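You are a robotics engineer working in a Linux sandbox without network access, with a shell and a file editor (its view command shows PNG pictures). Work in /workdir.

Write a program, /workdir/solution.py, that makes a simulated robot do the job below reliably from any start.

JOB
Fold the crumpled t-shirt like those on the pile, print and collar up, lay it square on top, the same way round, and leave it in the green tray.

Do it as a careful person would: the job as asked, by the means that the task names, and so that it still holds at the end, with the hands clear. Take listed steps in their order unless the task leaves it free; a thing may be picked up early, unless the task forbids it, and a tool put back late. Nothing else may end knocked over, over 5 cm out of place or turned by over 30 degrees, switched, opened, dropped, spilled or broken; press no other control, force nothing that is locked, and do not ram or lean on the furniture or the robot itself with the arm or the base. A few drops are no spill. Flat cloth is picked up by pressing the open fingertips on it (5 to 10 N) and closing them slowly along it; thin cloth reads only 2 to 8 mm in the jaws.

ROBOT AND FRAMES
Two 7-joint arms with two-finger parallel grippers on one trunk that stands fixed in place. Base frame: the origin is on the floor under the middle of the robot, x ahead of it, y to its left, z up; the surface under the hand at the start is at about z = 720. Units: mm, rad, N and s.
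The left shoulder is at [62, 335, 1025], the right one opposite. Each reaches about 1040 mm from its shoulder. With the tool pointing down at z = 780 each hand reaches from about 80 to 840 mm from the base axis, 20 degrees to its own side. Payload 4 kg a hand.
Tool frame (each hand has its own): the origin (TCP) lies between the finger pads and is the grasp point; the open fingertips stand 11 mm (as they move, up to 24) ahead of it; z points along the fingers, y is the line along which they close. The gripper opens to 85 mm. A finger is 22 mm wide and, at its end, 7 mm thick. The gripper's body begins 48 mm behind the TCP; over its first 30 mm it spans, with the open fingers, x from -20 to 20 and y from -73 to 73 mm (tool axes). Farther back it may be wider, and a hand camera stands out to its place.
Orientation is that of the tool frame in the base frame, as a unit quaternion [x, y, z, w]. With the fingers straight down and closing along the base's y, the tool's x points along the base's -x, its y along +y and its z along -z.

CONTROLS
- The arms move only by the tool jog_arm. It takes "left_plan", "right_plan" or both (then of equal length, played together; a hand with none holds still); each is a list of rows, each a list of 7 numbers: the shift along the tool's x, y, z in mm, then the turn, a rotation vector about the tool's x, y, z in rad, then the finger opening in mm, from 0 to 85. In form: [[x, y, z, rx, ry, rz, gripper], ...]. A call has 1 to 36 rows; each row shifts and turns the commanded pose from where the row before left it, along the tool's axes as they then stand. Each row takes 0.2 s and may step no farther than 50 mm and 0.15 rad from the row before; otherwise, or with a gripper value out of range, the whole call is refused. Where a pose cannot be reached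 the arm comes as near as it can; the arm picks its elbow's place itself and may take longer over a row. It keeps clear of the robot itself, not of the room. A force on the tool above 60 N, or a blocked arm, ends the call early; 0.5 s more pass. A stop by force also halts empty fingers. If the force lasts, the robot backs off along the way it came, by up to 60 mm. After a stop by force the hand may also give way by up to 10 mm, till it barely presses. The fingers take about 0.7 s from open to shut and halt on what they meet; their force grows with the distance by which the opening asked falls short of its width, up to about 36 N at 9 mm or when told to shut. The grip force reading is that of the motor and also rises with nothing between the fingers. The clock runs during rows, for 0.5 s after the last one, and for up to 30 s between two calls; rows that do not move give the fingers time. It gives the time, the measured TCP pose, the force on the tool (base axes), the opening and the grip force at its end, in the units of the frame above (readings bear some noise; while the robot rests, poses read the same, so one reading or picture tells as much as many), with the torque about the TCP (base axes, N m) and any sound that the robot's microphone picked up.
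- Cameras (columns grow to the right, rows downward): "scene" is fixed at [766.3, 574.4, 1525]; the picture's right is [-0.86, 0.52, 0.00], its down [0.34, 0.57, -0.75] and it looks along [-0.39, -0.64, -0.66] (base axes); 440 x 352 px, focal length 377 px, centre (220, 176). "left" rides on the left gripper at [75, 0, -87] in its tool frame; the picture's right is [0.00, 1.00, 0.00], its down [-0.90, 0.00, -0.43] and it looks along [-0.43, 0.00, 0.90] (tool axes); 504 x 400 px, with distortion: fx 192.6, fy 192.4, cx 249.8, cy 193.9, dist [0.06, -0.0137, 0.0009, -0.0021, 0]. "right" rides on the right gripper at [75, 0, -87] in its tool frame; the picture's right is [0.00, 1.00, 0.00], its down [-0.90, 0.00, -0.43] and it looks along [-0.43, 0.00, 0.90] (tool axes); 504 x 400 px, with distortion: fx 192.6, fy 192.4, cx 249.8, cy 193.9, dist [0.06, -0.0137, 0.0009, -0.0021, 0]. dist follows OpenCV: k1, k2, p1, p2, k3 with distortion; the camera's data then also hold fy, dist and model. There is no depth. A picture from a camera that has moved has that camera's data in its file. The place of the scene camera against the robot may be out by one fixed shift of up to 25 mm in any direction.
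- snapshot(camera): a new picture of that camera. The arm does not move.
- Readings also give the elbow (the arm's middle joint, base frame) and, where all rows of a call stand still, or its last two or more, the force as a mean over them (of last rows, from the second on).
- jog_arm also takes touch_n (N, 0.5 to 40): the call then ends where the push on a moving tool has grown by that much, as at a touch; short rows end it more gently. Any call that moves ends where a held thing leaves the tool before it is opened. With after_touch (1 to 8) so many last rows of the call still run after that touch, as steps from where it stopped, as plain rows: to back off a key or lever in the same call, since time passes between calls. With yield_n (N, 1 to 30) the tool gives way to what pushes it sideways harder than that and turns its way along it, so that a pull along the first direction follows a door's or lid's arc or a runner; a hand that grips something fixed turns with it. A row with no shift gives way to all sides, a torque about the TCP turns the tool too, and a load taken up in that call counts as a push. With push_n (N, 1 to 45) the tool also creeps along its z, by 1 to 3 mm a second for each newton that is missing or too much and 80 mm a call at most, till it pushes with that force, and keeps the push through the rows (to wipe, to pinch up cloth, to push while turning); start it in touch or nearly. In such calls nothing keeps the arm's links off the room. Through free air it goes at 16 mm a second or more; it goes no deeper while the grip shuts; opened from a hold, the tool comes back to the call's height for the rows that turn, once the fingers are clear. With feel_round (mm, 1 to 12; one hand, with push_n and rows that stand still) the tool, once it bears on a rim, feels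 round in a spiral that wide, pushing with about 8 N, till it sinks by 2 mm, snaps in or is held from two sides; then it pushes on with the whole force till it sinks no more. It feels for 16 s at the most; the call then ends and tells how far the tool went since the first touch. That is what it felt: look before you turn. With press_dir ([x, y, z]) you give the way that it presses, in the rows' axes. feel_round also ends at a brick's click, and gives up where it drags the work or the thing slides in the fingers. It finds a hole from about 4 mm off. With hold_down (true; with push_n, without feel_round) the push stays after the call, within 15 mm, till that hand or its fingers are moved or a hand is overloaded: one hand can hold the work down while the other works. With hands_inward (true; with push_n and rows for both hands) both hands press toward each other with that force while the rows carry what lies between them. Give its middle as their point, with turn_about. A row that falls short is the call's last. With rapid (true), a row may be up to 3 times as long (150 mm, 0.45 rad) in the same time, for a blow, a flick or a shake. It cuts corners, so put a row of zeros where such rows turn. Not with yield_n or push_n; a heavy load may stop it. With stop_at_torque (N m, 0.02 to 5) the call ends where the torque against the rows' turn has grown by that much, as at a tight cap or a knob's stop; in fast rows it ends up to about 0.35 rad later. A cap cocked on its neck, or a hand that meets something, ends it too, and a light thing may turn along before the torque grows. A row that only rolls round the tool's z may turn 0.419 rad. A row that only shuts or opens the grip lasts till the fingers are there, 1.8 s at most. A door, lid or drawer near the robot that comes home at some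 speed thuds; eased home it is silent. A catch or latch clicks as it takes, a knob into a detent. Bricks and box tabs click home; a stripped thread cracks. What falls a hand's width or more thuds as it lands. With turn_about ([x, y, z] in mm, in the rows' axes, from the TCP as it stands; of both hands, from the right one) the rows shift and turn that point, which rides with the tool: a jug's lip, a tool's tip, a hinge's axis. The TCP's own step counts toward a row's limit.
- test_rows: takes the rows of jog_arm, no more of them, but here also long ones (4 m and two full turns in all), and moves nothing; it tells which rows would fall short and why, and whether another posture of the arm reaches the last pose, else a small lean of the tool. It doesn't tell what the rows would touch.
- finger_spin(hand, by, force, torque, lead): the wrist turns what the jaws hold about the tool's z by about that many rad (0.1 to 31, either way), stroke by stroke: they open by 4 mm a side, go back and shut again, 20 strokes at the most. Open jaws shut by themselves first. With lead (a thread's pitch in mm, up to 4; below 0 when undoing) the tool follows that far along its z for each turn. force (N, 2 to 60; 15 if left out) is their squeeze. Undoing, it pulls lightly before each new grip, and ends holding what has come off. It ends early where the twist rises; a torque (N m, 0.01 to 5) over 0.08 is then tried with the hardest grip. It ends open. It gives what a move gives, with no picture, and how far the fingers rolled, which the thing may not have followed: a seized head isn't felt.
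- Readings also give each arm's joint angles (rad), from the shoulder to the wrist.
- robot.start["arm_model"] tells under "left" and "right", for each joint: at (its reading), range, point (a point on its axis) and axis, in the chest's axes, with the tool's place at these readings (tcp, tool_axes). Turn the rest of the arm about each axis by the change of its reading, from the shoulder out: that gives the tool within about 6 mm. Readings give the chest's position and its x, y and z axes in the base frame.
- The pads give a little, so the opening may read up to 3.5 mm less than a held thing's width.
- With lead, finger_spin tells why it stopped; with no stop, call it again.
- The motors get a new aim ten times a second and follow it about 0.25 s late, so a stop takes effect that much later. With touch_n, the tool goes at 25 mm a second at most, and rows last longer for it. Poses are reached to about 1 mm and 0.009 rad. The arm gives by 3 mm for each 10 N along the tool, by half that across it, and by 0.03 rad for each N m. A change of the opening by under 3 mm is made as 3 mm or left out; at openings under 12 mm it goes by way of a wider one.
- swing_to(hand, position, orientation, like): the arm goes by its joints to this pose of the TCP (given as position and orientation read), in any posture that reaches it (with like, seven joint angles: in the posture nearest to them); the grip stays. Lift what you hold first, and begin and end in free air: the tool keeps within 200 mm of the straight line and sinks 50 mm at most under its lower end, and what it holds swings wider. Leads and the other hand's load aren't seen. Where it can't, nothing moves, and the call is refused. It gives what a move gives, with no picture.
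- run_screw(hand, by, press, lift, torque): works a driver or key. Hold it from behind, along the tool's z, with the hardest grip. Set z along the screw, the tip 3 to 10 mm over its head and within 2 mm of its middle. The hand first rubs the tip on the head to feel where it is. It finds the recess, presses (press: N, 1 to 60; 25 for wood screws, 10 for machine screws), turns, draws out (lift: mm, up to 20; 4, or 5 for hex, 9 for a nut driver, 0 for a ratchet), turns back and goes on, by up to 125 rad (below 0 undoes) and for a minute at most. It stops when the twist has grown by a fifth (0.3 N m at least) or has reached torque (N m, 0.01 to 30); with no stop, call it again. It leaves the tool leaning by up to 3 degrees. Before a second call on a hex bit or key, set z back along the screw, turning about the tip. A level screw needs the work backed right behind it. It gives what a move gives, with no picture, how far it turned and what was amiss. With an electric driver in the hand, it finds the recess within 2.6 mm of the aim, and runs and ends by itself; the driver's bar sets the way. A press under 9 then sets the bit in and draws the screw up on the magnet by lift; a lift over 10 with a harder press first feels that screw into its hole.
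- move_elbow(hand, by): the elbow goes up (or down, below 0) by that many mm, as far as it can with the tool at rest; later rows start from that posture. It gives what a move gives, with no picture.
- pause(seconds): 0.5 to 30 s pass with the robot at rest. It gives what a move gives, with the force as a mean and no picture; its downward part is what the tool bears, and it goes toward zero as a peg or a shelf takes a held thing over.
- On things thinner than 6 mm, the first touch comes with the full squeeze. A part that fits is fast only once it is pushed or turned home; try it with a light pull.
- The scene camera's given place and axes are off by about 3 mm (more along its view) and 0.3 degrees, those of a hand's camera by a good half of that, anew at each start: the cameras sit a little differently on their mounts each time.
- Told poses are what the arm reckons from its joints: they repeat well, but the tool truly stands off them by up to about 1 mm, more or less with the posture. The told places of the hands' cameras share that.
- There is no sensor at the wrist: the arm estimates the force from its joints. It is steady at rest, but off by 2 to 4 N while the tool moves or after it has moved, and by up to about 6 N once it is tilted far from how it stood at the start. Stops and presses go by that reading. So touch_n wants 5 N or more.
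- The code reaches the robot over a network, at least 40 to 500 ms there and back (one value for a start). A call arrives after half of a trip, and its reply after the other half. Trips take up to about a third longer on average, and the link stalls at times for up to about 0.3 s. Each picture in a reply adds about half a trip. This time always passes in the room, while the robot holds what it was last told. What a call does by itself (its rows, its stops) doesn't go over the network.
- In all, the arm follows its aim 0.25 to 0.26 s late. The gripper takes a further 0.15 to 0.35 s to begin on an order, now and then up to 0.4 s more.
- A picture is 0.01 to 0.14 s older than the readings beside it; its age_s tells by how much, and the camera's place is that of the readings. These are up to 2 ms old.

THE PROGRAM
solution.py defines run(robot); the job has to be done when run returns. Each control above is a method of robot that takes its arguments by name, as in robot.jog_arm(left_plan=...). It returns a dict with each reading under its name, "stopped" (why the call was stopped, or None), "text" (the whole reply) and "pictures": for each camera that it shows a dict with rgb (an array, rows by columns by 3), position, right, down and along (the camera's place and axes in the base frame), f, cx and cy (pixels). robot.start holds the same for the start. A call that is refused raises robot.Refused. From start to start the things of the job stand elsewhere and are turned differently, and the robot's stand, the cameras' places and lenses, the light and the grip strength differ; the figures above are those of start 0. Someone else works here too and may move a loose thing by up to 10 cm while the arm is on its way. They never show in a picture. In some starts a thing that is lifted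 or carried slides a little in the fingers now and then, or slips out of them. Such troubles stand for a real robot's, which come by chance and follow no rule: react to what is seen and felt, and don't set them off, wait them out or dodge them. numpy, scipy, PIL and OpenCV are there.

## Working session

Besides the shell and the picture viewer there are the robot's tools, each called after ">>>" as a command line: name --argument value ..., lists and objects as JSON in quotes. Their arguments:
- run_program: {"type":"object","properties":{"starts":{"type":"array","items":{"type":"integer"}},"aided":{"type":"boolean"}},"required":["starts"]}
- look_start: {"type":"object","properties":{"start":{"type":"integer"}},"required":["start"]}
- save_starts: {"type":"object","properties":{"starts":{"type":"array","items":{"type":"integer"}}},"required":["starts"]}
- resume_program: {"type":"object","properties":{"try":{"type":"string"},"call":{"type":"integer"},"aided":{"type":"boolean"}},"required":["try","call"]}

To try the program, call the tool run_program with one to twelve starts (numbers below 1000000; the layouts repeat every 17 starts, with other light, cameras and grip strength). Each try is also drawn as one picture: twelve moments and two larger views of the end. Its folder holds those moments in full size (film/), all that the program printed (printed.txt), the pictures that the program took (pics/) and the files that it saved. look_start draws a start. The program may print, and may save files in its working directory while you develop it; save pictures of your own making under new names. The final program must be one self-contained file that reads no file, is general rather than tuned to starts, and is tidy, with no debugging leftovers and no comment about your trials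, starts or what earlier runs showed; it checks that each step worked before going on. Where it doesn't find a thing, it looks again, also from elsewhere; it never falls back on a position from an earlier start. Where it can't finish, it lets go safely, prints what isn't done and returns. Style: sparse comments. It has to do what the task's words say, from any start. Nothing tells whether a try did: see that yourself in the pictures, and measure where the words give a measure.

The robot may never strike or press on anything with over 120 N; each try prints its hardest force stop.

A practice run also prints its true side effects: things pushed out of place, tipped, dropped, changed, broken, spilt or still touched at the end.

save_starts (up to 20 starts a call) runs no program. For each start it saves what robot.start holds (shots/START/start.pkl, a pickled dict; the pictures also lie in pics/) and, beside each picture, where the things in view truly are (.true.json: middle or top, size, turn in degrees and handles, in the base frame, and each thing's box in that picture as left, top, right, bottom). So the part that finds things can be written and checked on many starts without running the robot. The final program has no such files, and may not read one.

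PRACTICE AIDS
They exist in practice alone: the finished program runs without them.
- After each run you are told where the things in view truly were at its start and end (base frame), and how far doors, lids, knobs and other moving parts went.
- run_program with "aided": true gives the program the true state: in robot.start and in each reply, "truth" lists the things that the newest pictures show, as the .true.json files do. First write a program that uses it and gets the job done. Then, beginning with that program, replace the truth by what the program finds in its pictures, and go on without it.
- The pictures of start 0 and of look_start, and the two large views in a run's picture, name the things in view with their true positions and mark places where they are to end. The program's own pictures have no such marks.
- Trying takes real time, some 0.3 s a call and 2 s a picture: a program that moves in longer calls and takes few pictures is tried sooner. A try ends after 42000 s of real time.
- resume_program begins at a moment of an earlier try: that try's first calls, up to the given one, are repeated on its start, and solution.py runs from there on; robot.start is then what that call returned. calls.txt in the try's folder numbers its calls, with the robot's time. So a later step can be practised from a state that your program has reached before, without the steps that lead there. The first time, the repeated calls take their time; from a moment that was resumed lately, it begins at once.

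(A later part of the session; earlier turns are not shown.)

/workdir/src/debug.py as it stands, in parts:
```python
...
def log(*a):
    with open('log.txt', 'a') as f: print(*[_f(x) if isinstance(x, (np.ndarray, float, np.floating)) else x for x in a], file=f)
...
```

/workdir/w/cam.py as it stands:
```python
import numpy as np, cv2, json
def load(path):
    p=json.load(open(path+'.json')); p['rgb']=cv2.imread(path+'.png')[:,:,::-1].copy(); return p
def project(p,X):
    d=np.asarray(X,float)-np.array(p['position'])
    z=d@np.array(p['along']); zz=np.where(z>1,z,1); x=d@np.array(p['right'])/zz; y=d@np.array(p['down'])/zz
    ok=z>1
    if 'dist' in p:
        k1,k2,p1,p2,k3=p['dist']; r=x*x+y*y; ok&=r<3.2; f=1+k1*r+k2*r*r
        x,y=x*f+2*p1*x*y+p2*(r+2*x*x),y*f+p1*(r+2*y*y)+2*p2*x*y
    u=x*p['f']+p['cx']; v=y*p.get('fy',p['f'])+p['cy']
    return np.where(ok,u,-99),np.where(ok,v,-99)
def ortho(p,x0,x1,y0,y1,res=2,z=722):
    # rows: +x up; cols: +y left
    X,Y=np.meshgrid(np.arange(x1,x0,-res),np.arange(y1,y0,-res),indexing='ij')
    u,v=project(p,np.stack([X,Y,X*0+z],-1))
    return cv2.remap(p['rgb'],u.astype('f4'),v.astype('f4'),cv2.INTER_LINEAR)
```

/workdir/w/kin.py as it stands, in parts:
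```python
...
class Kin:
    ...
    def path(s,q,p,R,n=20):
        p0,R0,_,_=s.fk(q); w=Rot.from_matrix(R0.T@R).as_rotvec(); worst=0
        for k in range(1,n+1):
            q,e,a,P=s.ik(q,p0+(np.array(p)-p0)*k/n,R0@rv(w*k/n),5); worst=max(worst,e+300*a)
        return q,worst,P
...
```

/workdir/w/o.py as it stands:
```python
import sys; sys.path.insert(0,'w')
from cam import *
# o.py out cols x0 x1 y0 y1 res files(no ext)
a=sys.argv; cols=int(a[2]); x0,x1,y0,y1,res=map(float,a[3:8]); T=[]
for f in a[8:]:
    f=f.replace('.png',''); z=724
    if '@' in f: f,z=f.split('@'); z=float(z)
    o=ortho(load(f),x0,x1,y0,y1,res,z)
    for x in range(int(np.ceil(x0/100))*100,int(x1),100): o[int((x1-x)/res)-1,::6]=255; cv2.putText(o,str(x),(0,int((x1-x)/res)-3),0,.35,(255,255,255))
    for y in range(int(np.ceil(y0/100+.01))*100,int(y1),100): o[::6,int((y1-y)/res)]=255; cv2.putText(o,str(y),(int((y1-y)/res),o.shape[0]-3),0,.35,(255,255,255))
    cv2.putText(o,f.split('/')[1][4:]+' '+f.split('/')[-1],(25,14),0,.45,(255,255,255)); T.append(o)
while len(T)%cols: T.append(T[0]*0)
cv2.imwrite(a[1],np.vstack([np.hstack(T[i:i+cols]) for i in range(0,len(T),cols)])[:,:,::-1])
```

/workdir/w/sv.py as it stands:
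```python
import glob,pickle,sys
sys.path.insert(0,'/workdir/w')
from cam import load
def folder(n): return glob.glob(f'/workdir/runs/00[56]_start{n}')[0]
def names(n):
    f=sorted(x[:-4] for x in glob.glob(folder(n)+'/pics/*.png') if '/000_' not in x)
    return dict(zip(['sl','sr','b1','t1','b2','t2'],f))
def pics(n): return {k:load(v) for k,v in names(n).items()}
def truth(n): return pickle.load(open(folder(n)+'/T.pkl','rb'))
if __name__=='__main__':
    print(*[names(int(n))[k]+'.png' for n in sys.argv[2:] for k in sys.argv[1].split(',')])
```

View /workdir/w/m0.png

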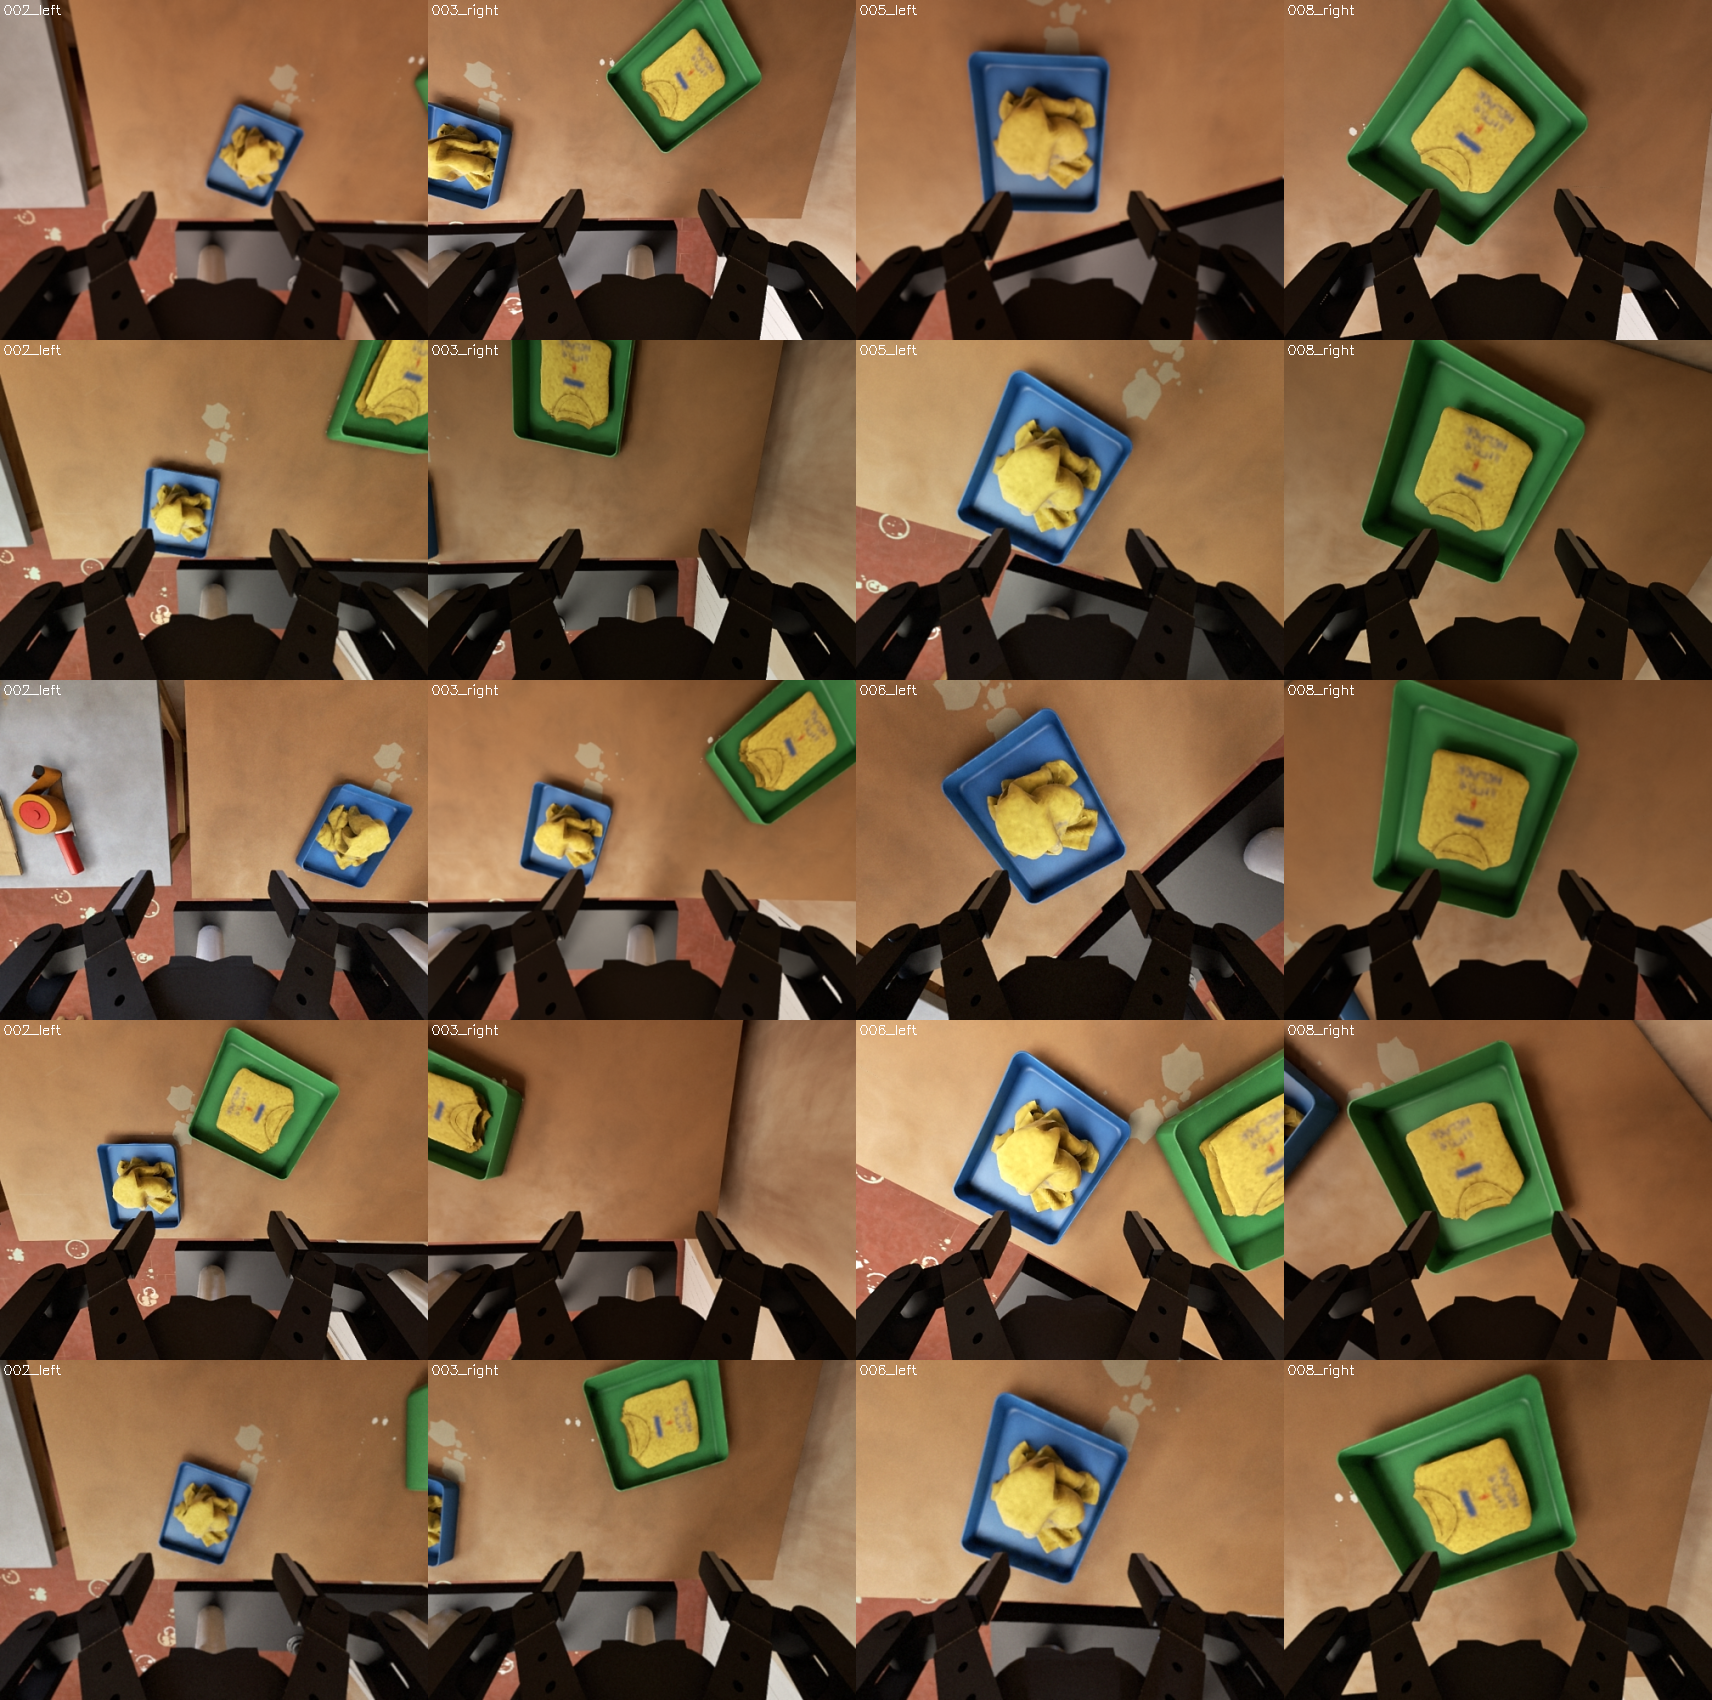

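```bash
cd /workdir && ls runs/004_start4/pics | tr '\n' ' '; python3 w/o.py w/m1.png 2 200 900 -400 400 1 runs/004_start4/pics/043_left runs/004_start4/pics/044_right
```

```text
000_left.json 000_left.png 000_right.json 000_right.png 000_scene.json 000_scene.png 006_right.json 006_right.png 008_right.json 008_right.png 010_right.json 010_right.png 013_right.json 013_right.png 015_left.json 015_left.png 018_left.json 018_left.png 020_left.json 020_left.png 023_left.json 023_left.png 025_left.json 025_left.png 027_left.json 027_left.png 030_left.json 030_left.png 032_left.json 032_left.png 035_left.json 035_left.png 037_left.json 037_left.png 038_scene.json 038_scene.png 039_right.json 039_right.png 041_scene.json 041_scene.png 043_left.json 043_left.png 044_right.json 044_right.png 045_scene.json 045_scene.png 053_left.json 053_left.png 054_right.json 054_right.png 055_scene.json 055_scene.png 
```

View /workdir/w/m1.png

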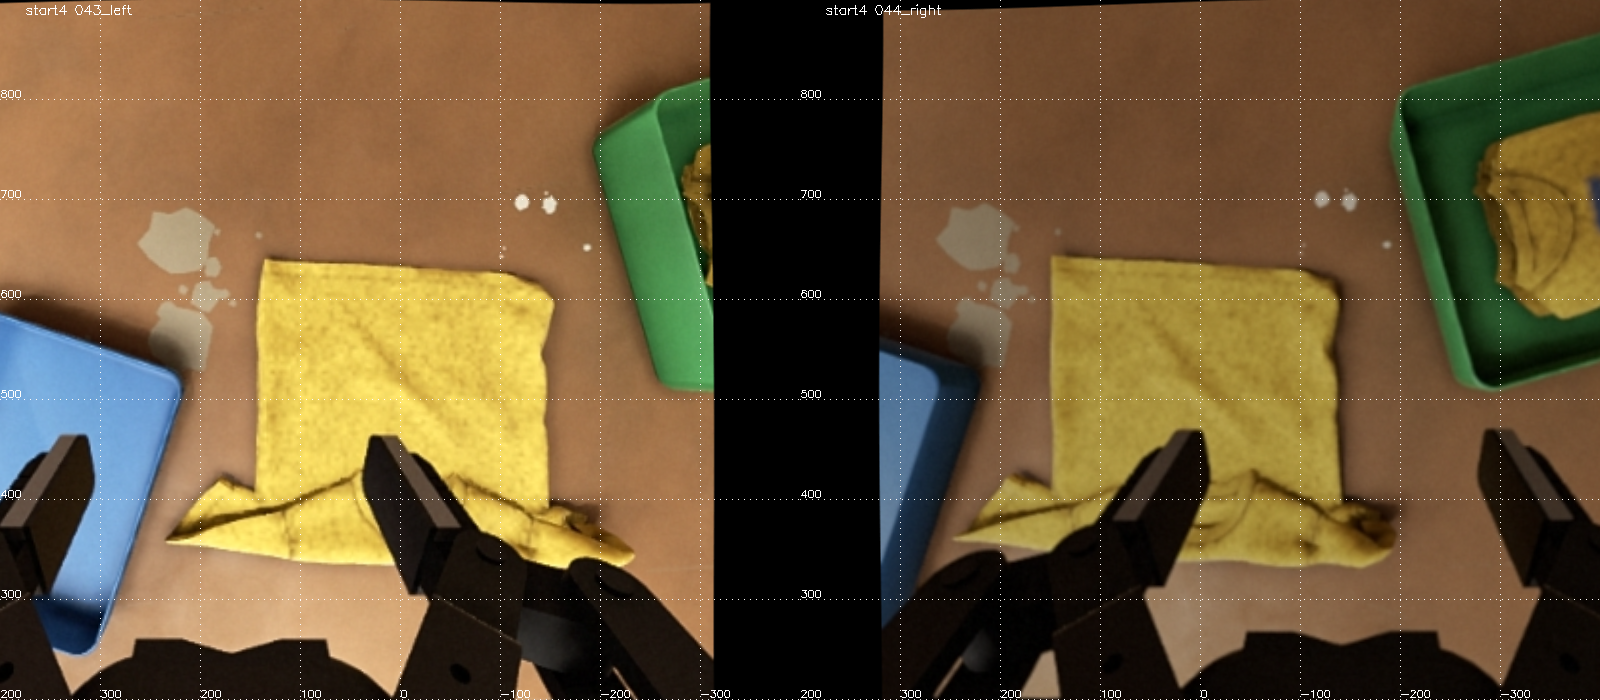

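View /workdir/runs/004_start4/film.png

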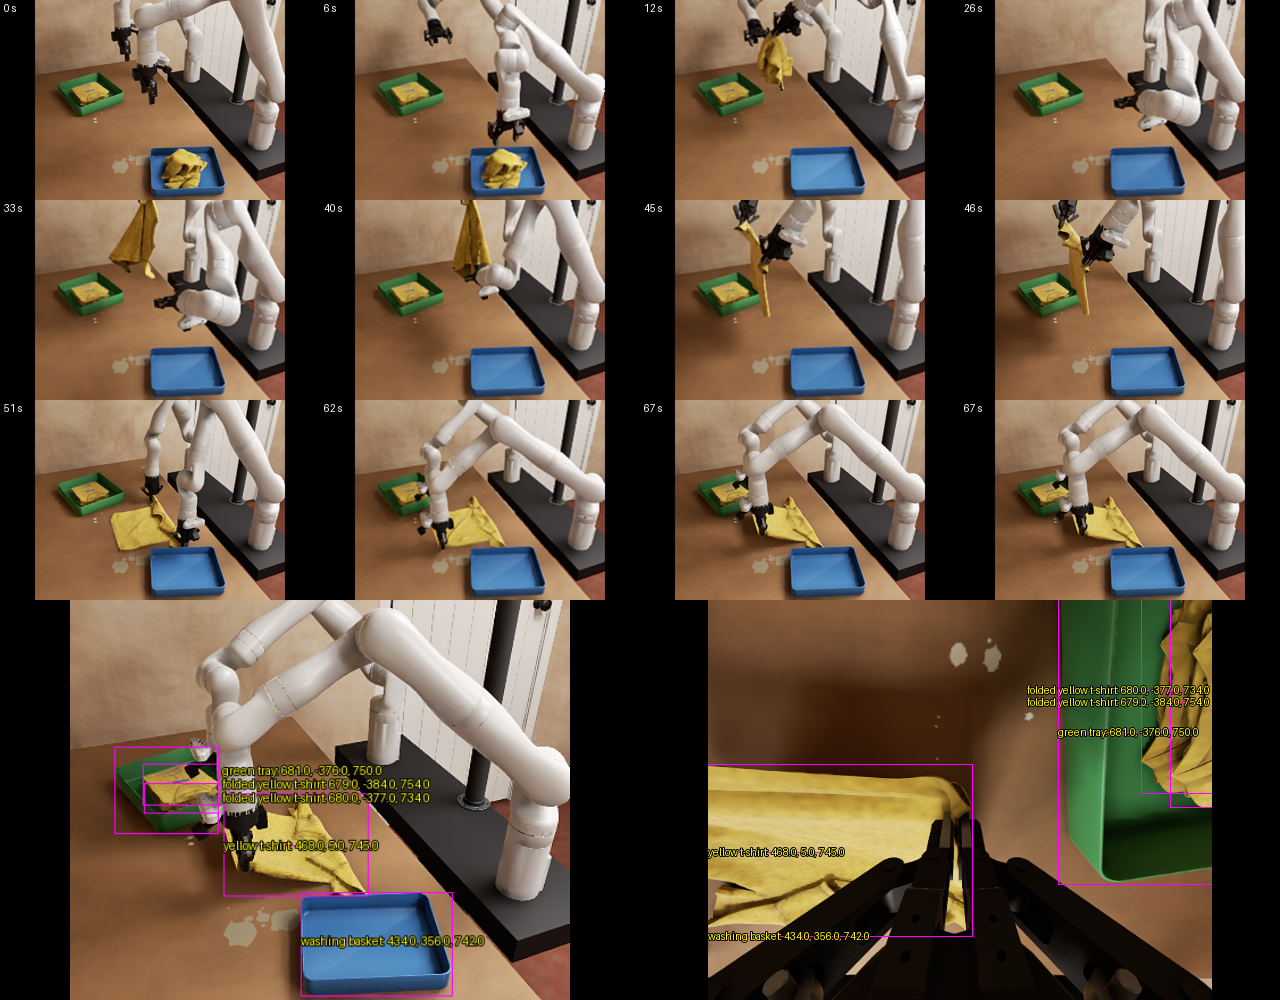

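```bash
cd /workdir && cat > w/t1.py <<'E'
import sys; sys.path.insert(0,'w')
from sv import *; from cam import *
import numpy as np, cv2
H=np.zeros((300,300)); H2=np.zeros((300,300))
for n in range(17,34):
    P=pics(n); out=[]
    for k,p in P.items():
        f=np.log(cv2.GaussianBlur(p['rgb'][:220].astype('f4'),(0,0),0.8)+4); a=f[...,0]-f[...,1]; b=f[...,1]-f[...,2]
        w=(a>0.12)&(a<0.65)&(b>0.2)&(b-a<0.55); a0,b0=np.median(a[w]),np.median(b[w])
        y=(b-a>b0-a0+0.35)&(a>-0.1); 
        out.append('%s t%.2f,%.2f y%.2f,%.2f'%(k,a0,b0,np.median(a[y]) if y.any() else 0,np.median(b[y]) if y.any() else 0))
        H+=np.histogram2d(b.ravel(),a.ravel(),300,[[-1.2,1.8],[-1.5,1.5]])[0]
        H2+=np.histogram2d((b-b0+.5).ravel(),(a-a0+.4).ravel(),300,[[-1.2,1.8],[-1.5,1.5]])[0]
    print(n,*[out[i] for i in (0,1,2,3)],sep=' | ')
im=np.hstack([np.log1p(H),np.log1p(H2)])[::-1]; im=cv2.applyColorMap((im/im.max()*255).astype('u1'),cv2.COLORMAP_TURBO); im=cv2.resize(im,None,fx=2.5,fy=2.5,interpolation=cv2.INTER_NEAREST)
for o in (0,750):
    for t in np.arange(-1,1.6,.5):
        im[::5,o+min(749,int((t+1.5)*250))]=255; im[int((1.8-t)*250),o:o+750:5]=255
        cv2.putText(im,str(t),(o+int((t+1.5)*250),740),0,.45,(255,255,255)); cv2.putText(im,str(t),(o,int((1.8-t)*250)),0,.45,(255,255,255))
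cv2.imwrite('w/m0.png',im)
T=truth(17)
for k,v in T.items(): print(k,v)
E
python3 w/t1.py; grep -v '^    >' runs/004_start4/log.txt 2>/dev/null | tail -25 | cut -c1-220; tail -30 runs/004_start4/printed.txt | cut -c1-220
```

```text
17 | sl t0.40,0.44 y0.25,0.82 | sr t0.35,0.38 y0.17,0.83 | b1 t0.40,0.43 y0.22,0.83 | t1 t0.40,0.43 y0.16,0.83
18 | sl t0.30,0.43 y0.16,0.88 | sr t0.30,0.43 y0.17,0.94 | b1 t0.29,0.41 y0.11,0.80 | t1 t0.37,0.52 y0.17,0.95
19 | sl t0.34,0.40 y0.23,0.82 | sr t0.36,0.44 y0.21,0.92 | b1 t0.35,0.40 y0.15,0.82 | t1 t0.41,0.51 y0.23,0.99
20 | sl t0.33,0.41 y0.14,0.83 | sr t0.39,0.43 y0.21,0.90 | b1 t0.24,0.34 y0.14,0.76 | t1 t0.43,0.51 y0.19,0.89
21 | sl t0.34,0.42 y0.21,0.85 | sr t0.31,0.40 y0.15,0.88 | b1 t0.31,0.39 y0.15,0.79 | t1 t0.39,0.48 y0.17,0.90
22 | sl t0.30,0.40 y0.14,0.78 | sr t0.33,0.41 y0.16,0.88 | b1 t0.28,0.39 y0.12,0.79 | t1 t0.40,0.49 y0.15,0.90
23 | sl t0.34,0.39 y0.18,0.76 | sr t0.30,0.37 y0.17,0.88 | b1 t0.35,0.39 y0.18,0.77 | t1 t0.38,0.47 y0.19,0.92
24 | sl t0.30,0.41 y0.14,0.78 | sr t0.36,0.49 y0.16,0.89 | b1 t0.30,0.42 y0.16,0.84 | t1 t0.39,0.52 y0.16,0.91
25 | sl t0.31,0.39 y0.14,0.78 | sr t0.35,0.42 y0.15,0.85 | b1 t0.30,0.38 y0.14,0.77 | t1 t0.37,0.44 y0.16,0.85
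26 | sl t0.30,0.39 y0.14,0.75 | sr t0.27,0.39 y0.09,0.82 | b1 t0.30,0.38 y0.15,0.80 | t1 t0.30,0.42 y0.08,0.83
27 | sl t0.35,0.40 y0.16,0.80 | sr t0.39,0.41 y0.17,0.84 | b1 t0.35,0.40 y0.18,0.81 | t1 t0.44,0.48 y0.18,0.87
28 | sl t0.34,0.49 y0.16,0.90 | sr t0.35,0.48 y0.16,0.94 | b1 t0.33,0.48 y0.14,0.86 | t1 t0.40,0.56 y0.16,0.95
29 | sl t0.33,0.38 y0.19,0.80 | sr t0.38,0.42 y0.25,0.93 | b1 t0.31,0.37 y0.15,0.80 | t1 t0.43,0.48 y0.23,0.95
30 | sl t0.26,0.33 y0.08,0.70 | sr t0.35,0.38 y0.16,0.82 | b1 t0.27,0.34 y0.10,0.73 | t1 t0.41,0.45 y0.18,0.87
31 | sl t0.36,0.42 y0.20,0.84 | sr t0.39,0.44 y0.19,0.89 | b1 t0.34,0.41 y0.18,0.82 | t1 t0.45,0.52 y0.20,0.93
32 | sl t0.32,0.35 y0.15,0.72 | sr t0.31,0.36 y0.20,0.86 | b1 t0.32,0.34 y0.17,0.77 | t1 t0.35,0.40 y0.19,0.87
33 | sl t0.35,0.42 y0.16,0.81 | sr t0.39,0.45 y0.20,0.92 | b1 t0.34,0.42 y0.17,0.86 | t1 t0.44,0.53 y0.20,0.93
shirt tray {'name': 'shirt tray', 'top': [645.0, -444.0, 724.0], 'size': [264.0, 314.0], 'yaw': 38.0}
yellow t-shirt {'name': 'yellow t-shirt', 'centre': [432.0, 206.0, 755.0], 'corners': [[427.0, 309.0, 726.0], [319.0, 203.0, 730.0], [454.0, 100.0, 726.0], [528.0, 236.0, 731.0]], 'top_z': 830.0, 'own_corners': [[421.0, 106.0, 729.0], [464.0, 188.0, 725.0], [523.0, 247.0, 730.0], [333.0, 205.0, 725.0]], 'lies_open': 0.22, 'neck': [435.0, 305.0, 730.0]}
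washing basket {'name': 'washing basket', 'centre': [426.0, 208.0, 742.0], 'size': [220.0, 270.0, 45.0], 'yaw': -111.0, 'tilt': 0, 'foot_top_z': [720.0, 765.0]}
folded yellow t-shirt1 {'name': 'folded yellow t-shirt', 'centre': [646.0, -452.0, 754.0], 'size': [180.0, 199.0, 20.0], 'yaw': 39.0, 'tilt': 0, 'foot_top_z': [744.0, 765.0]}
folded yellow t-shirt {'name': 'folded yellow t-shirt', 'centre': [654.0, -445.0, 734.0], 'size': [180.0, 199.0, 20.0], 'yaw': 37.0, 'tilt': 0, 'foot_top_z': [721.0, 746.0]}
green tray {'name': 'green tray', 'centre': [645.0, -444.0, 750.0], 'size': [270.0, 320.0, 60.0], 'yaw': 38.0, 'tilt': 0, 'foot_top_z': [720.0, 780.0]}
snap left real 3 [[592, 132, 884], [585, -150, 897], [612, -177, 1157], [608, 194, 1166]] [543.0, -15.0, 1167.0] 0.19
gap 370 [0.0, -0.2, -0.5] [1.6, 1.3, 0.7]
14:13:15 jog 1 t 45.1 dt 0.9 real 25  ('left', [600.4, 200.3, 1179.6], 'err 1', [0.2, -1.3, -0.4], 2.3) ('right', [600.1, -199.5, 1179.9], 'err 1', [1.4, 0.4, 0.0], 2.3)
snap left real 4 [[595, 124, 884], [587, -155, 900], [612, -191, 1157], [608, 210, 1164]] [646.0, -12.0, 1172.0] 0.2
gap 400 [0.2, -1.3, -0.4] [1.4, 0.4, 0.0]
14:13:44 jog 1 t 46.0 dt 0.9 real 26  ('left', [599.1, 213.8, 1180.2], 'err 2', [-0.1, -4.2, 0.4], 2.3) ('right', [599.4, -214.2, 1179.7], 'err 1', [0.3, 3.6, -0.1], 2.3)
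snap left real 4 [[588, 123, 895], [588, -151, 908], [611, -206, 1157], [607, 223, 1165]] [633.0, -16.0, 1173.0] 0.18
gap 430 [-0.1, -4.2, 0.4] [0.3, 3.6, -0.1]
snap scene real 4 [[590, 122, 894], [589, -151, 908], [611, -206, 1157], [607, 223, 1165]] [634.0, -16.0, 1175.0] 0.19
snap right real 5 [[592, 123, 894], [589, -151, 908], [611, -206, 1157], [607, 223, 1165]] [632.0, -16.0, 1171.0] 0.18
14:16:05 jog 18 t 50.7 dt 4.7 real 127  ('left', [370.6, 221.7, 751.8], 'err 1', [2.3, 1.7, 0.6], 2.3) ('right', [370.3, -194.8, 752.1], 'err 1', [2.1, 0.9, -0.2], 2.3)
snap scene real 3 [[639, 134, 722], [607, -134, 722], [370, -197, 726], [370, 237, 741]] [415.0, -1.0, 727.0] 0.72
14:16:48 jog 17 t 54.8 dt 4.1 real 41  ('left', [501.1, 174.2, 1000.1], 'err 1', [0.8, 1.1, -1.8], 85.1) ('right', [500.8, -146.0, 999.1], 'err 1', [0.3, 0.0, 0.2], 84.8)
snap left real 1 [[639, 134, 723], [607, -134, 722], [375, -196, 740], [370, 224, 741]] [417.0, -4.0, 726.0] 0.74
snap right real 1 [[639, 134, 723], [607, -134, 722], [375, -196, 740], [370, 224, 741]] [417.0, -4.0, 726.0] 0.74
snap scene real 1 [[639, 134, 723], [607, -134, 722], [375, -196, 740], [370, 224, 741]] [417.0, -4.0, 726.0] 0.74
14:17:09 jog 6 t 57.7 dt 2.9 real 17  ('left', [623.0, 123.5, 759.0], 'err 2', [1.1, 1.2, 0.4], 40.0) ('right', [593.1, -122.2, 760.7], 'err 1', [0.4, 0.2, -0.6], 40.9)
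14:17:33 jog 5 t 59.3 dt 1.6 real 24 stopped in row 5 (left hand): the force on the tool changed by as much as was asked; the commanded pose now lies on the row's line, as far along as the tool got ('left', [624.8, 124.0
14:18:41 jog 4 t 62.5 dt 3.2 real 67  ('left', [625.9, 120.8, 746.6], 'err 4', [-0.2, -0.8, 6.3], 4.0)
14:19:04 jog 2 t 63.5 dt 1.0 real 23  ('right', [592.6, -122.6, 745.3], 'err 1', [-1.0, -0.8, 2.5], 40.9)
14:19:47 jog 6 t 65.2 dt 1.7 real 44  ('right', [603.7, -120.6, 747.2], 'err 2', [-0.9, 1.2, 3.2], 3.2)
14:20:11 jog 2 t 66.2 dt 1.0 real 24  ('left', [622.8, 125.3, 825.2], 'err 5', [0.1, -1.9, -1.3], 3.6) ('right', [593.2, -122.7, 828.2], 'err 2', [0.5, 0.9, -0.5], 2.9)
snap left real 3 [[637, 127, 803], [614, -131, 820], [405, -194, 745], [384, 224, 741]] [444.0, 0.0, 726.0] 0.66
snap right real 4 [[637, 127, 803], [614, -131, 820], [404, -194, 744], [384, 224, 741]] [444.0, 0.0, 726.0] 0.66
snap scene real 4 [[637, 127, 803], [614, -131, 820], [405, -194, 745], [384, 224, 741]] [444.0, 0.0, 726.0] 0.66
```

View /workdir/w/m0.png

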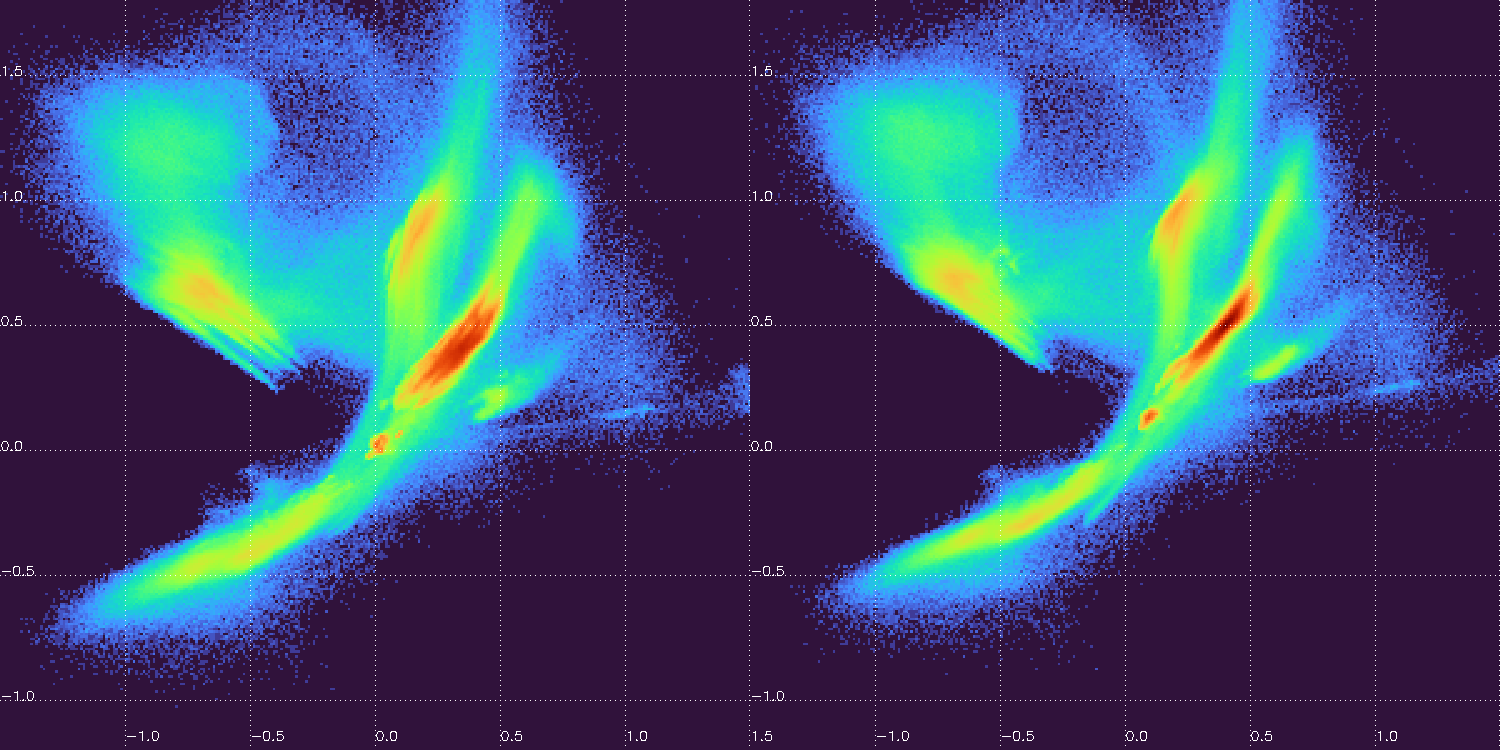

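```bash
cd /workdir && cat > w/t2.py <<'E'
import sys; sys.path.insert(0,'w')
from sv import *; from cam import *
import numpy as np, cv2
A=np.zeros((400,504)); N=0; S=set()
for n in range(17,34):
    P=pics(n)
    for k in ('t1','b1','t2','b2'):
        p=P[k]; S.add((p['rgb'].shape,round(p['f']),round(p['cx']),round(p['cy'])))
        A+=p['rgb'].max(2)<50; N+=1
print(sorted(S))
im=cv2.applyColorMap((np.sqrt(A/N)*255).astype('u1'),cv2.COLORMAP_TURBO); im=cv2.resize(im,None,fx=2,fy=2)
for t in range(0,500,50):
    im[::6,2*t]=255; cv2.putText(im,str(t),(2*t,12),0,.4,(255,255,255))
    if t<400: im[2*t,::6]=255; cv2.putText(im,str(t),(0,2*t),0,.4,(255,255,255))
cv2.imwrite('w/m0.png',im)
E
python3 w/t2.py; cat runs/005_start17/pics/002_left.json; echo; cat runs/005_start20/pics/002_left.json
```

```text
[((400, 504, 3), 193, 250, 194)]
{"position": [530.7, 330.6, 1255.9], "right": [0.0044, -1.0, -0.001], "down": [-0.9705, -0.0045, 0.2414], "along": [-0.2414, -0.0001, -0.9705], "f": 192.6, "cx": 249.8, "cy": 193.9, "fy": 192.4, "dist": [0.06, -0.0137, 0.0009, -0.0021, 0], "model": "radial", "age_s": 0.044}
{"position": [531.0, 328.3, 1254.7], "right": [-0.0002, -1.0, -0.0024], "down": [-0.9706, -0.0004, 0.2408], "along": [-0.2408, 0.0023, -0.9705], "f": 192.6, "cx": 249.8, "cy": 193.9, "fy": 192.4, "dist": [0.06, -0.0137, 0.0009, -0.0021, 0], "model": "radial", "age_s": 0.035}
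```

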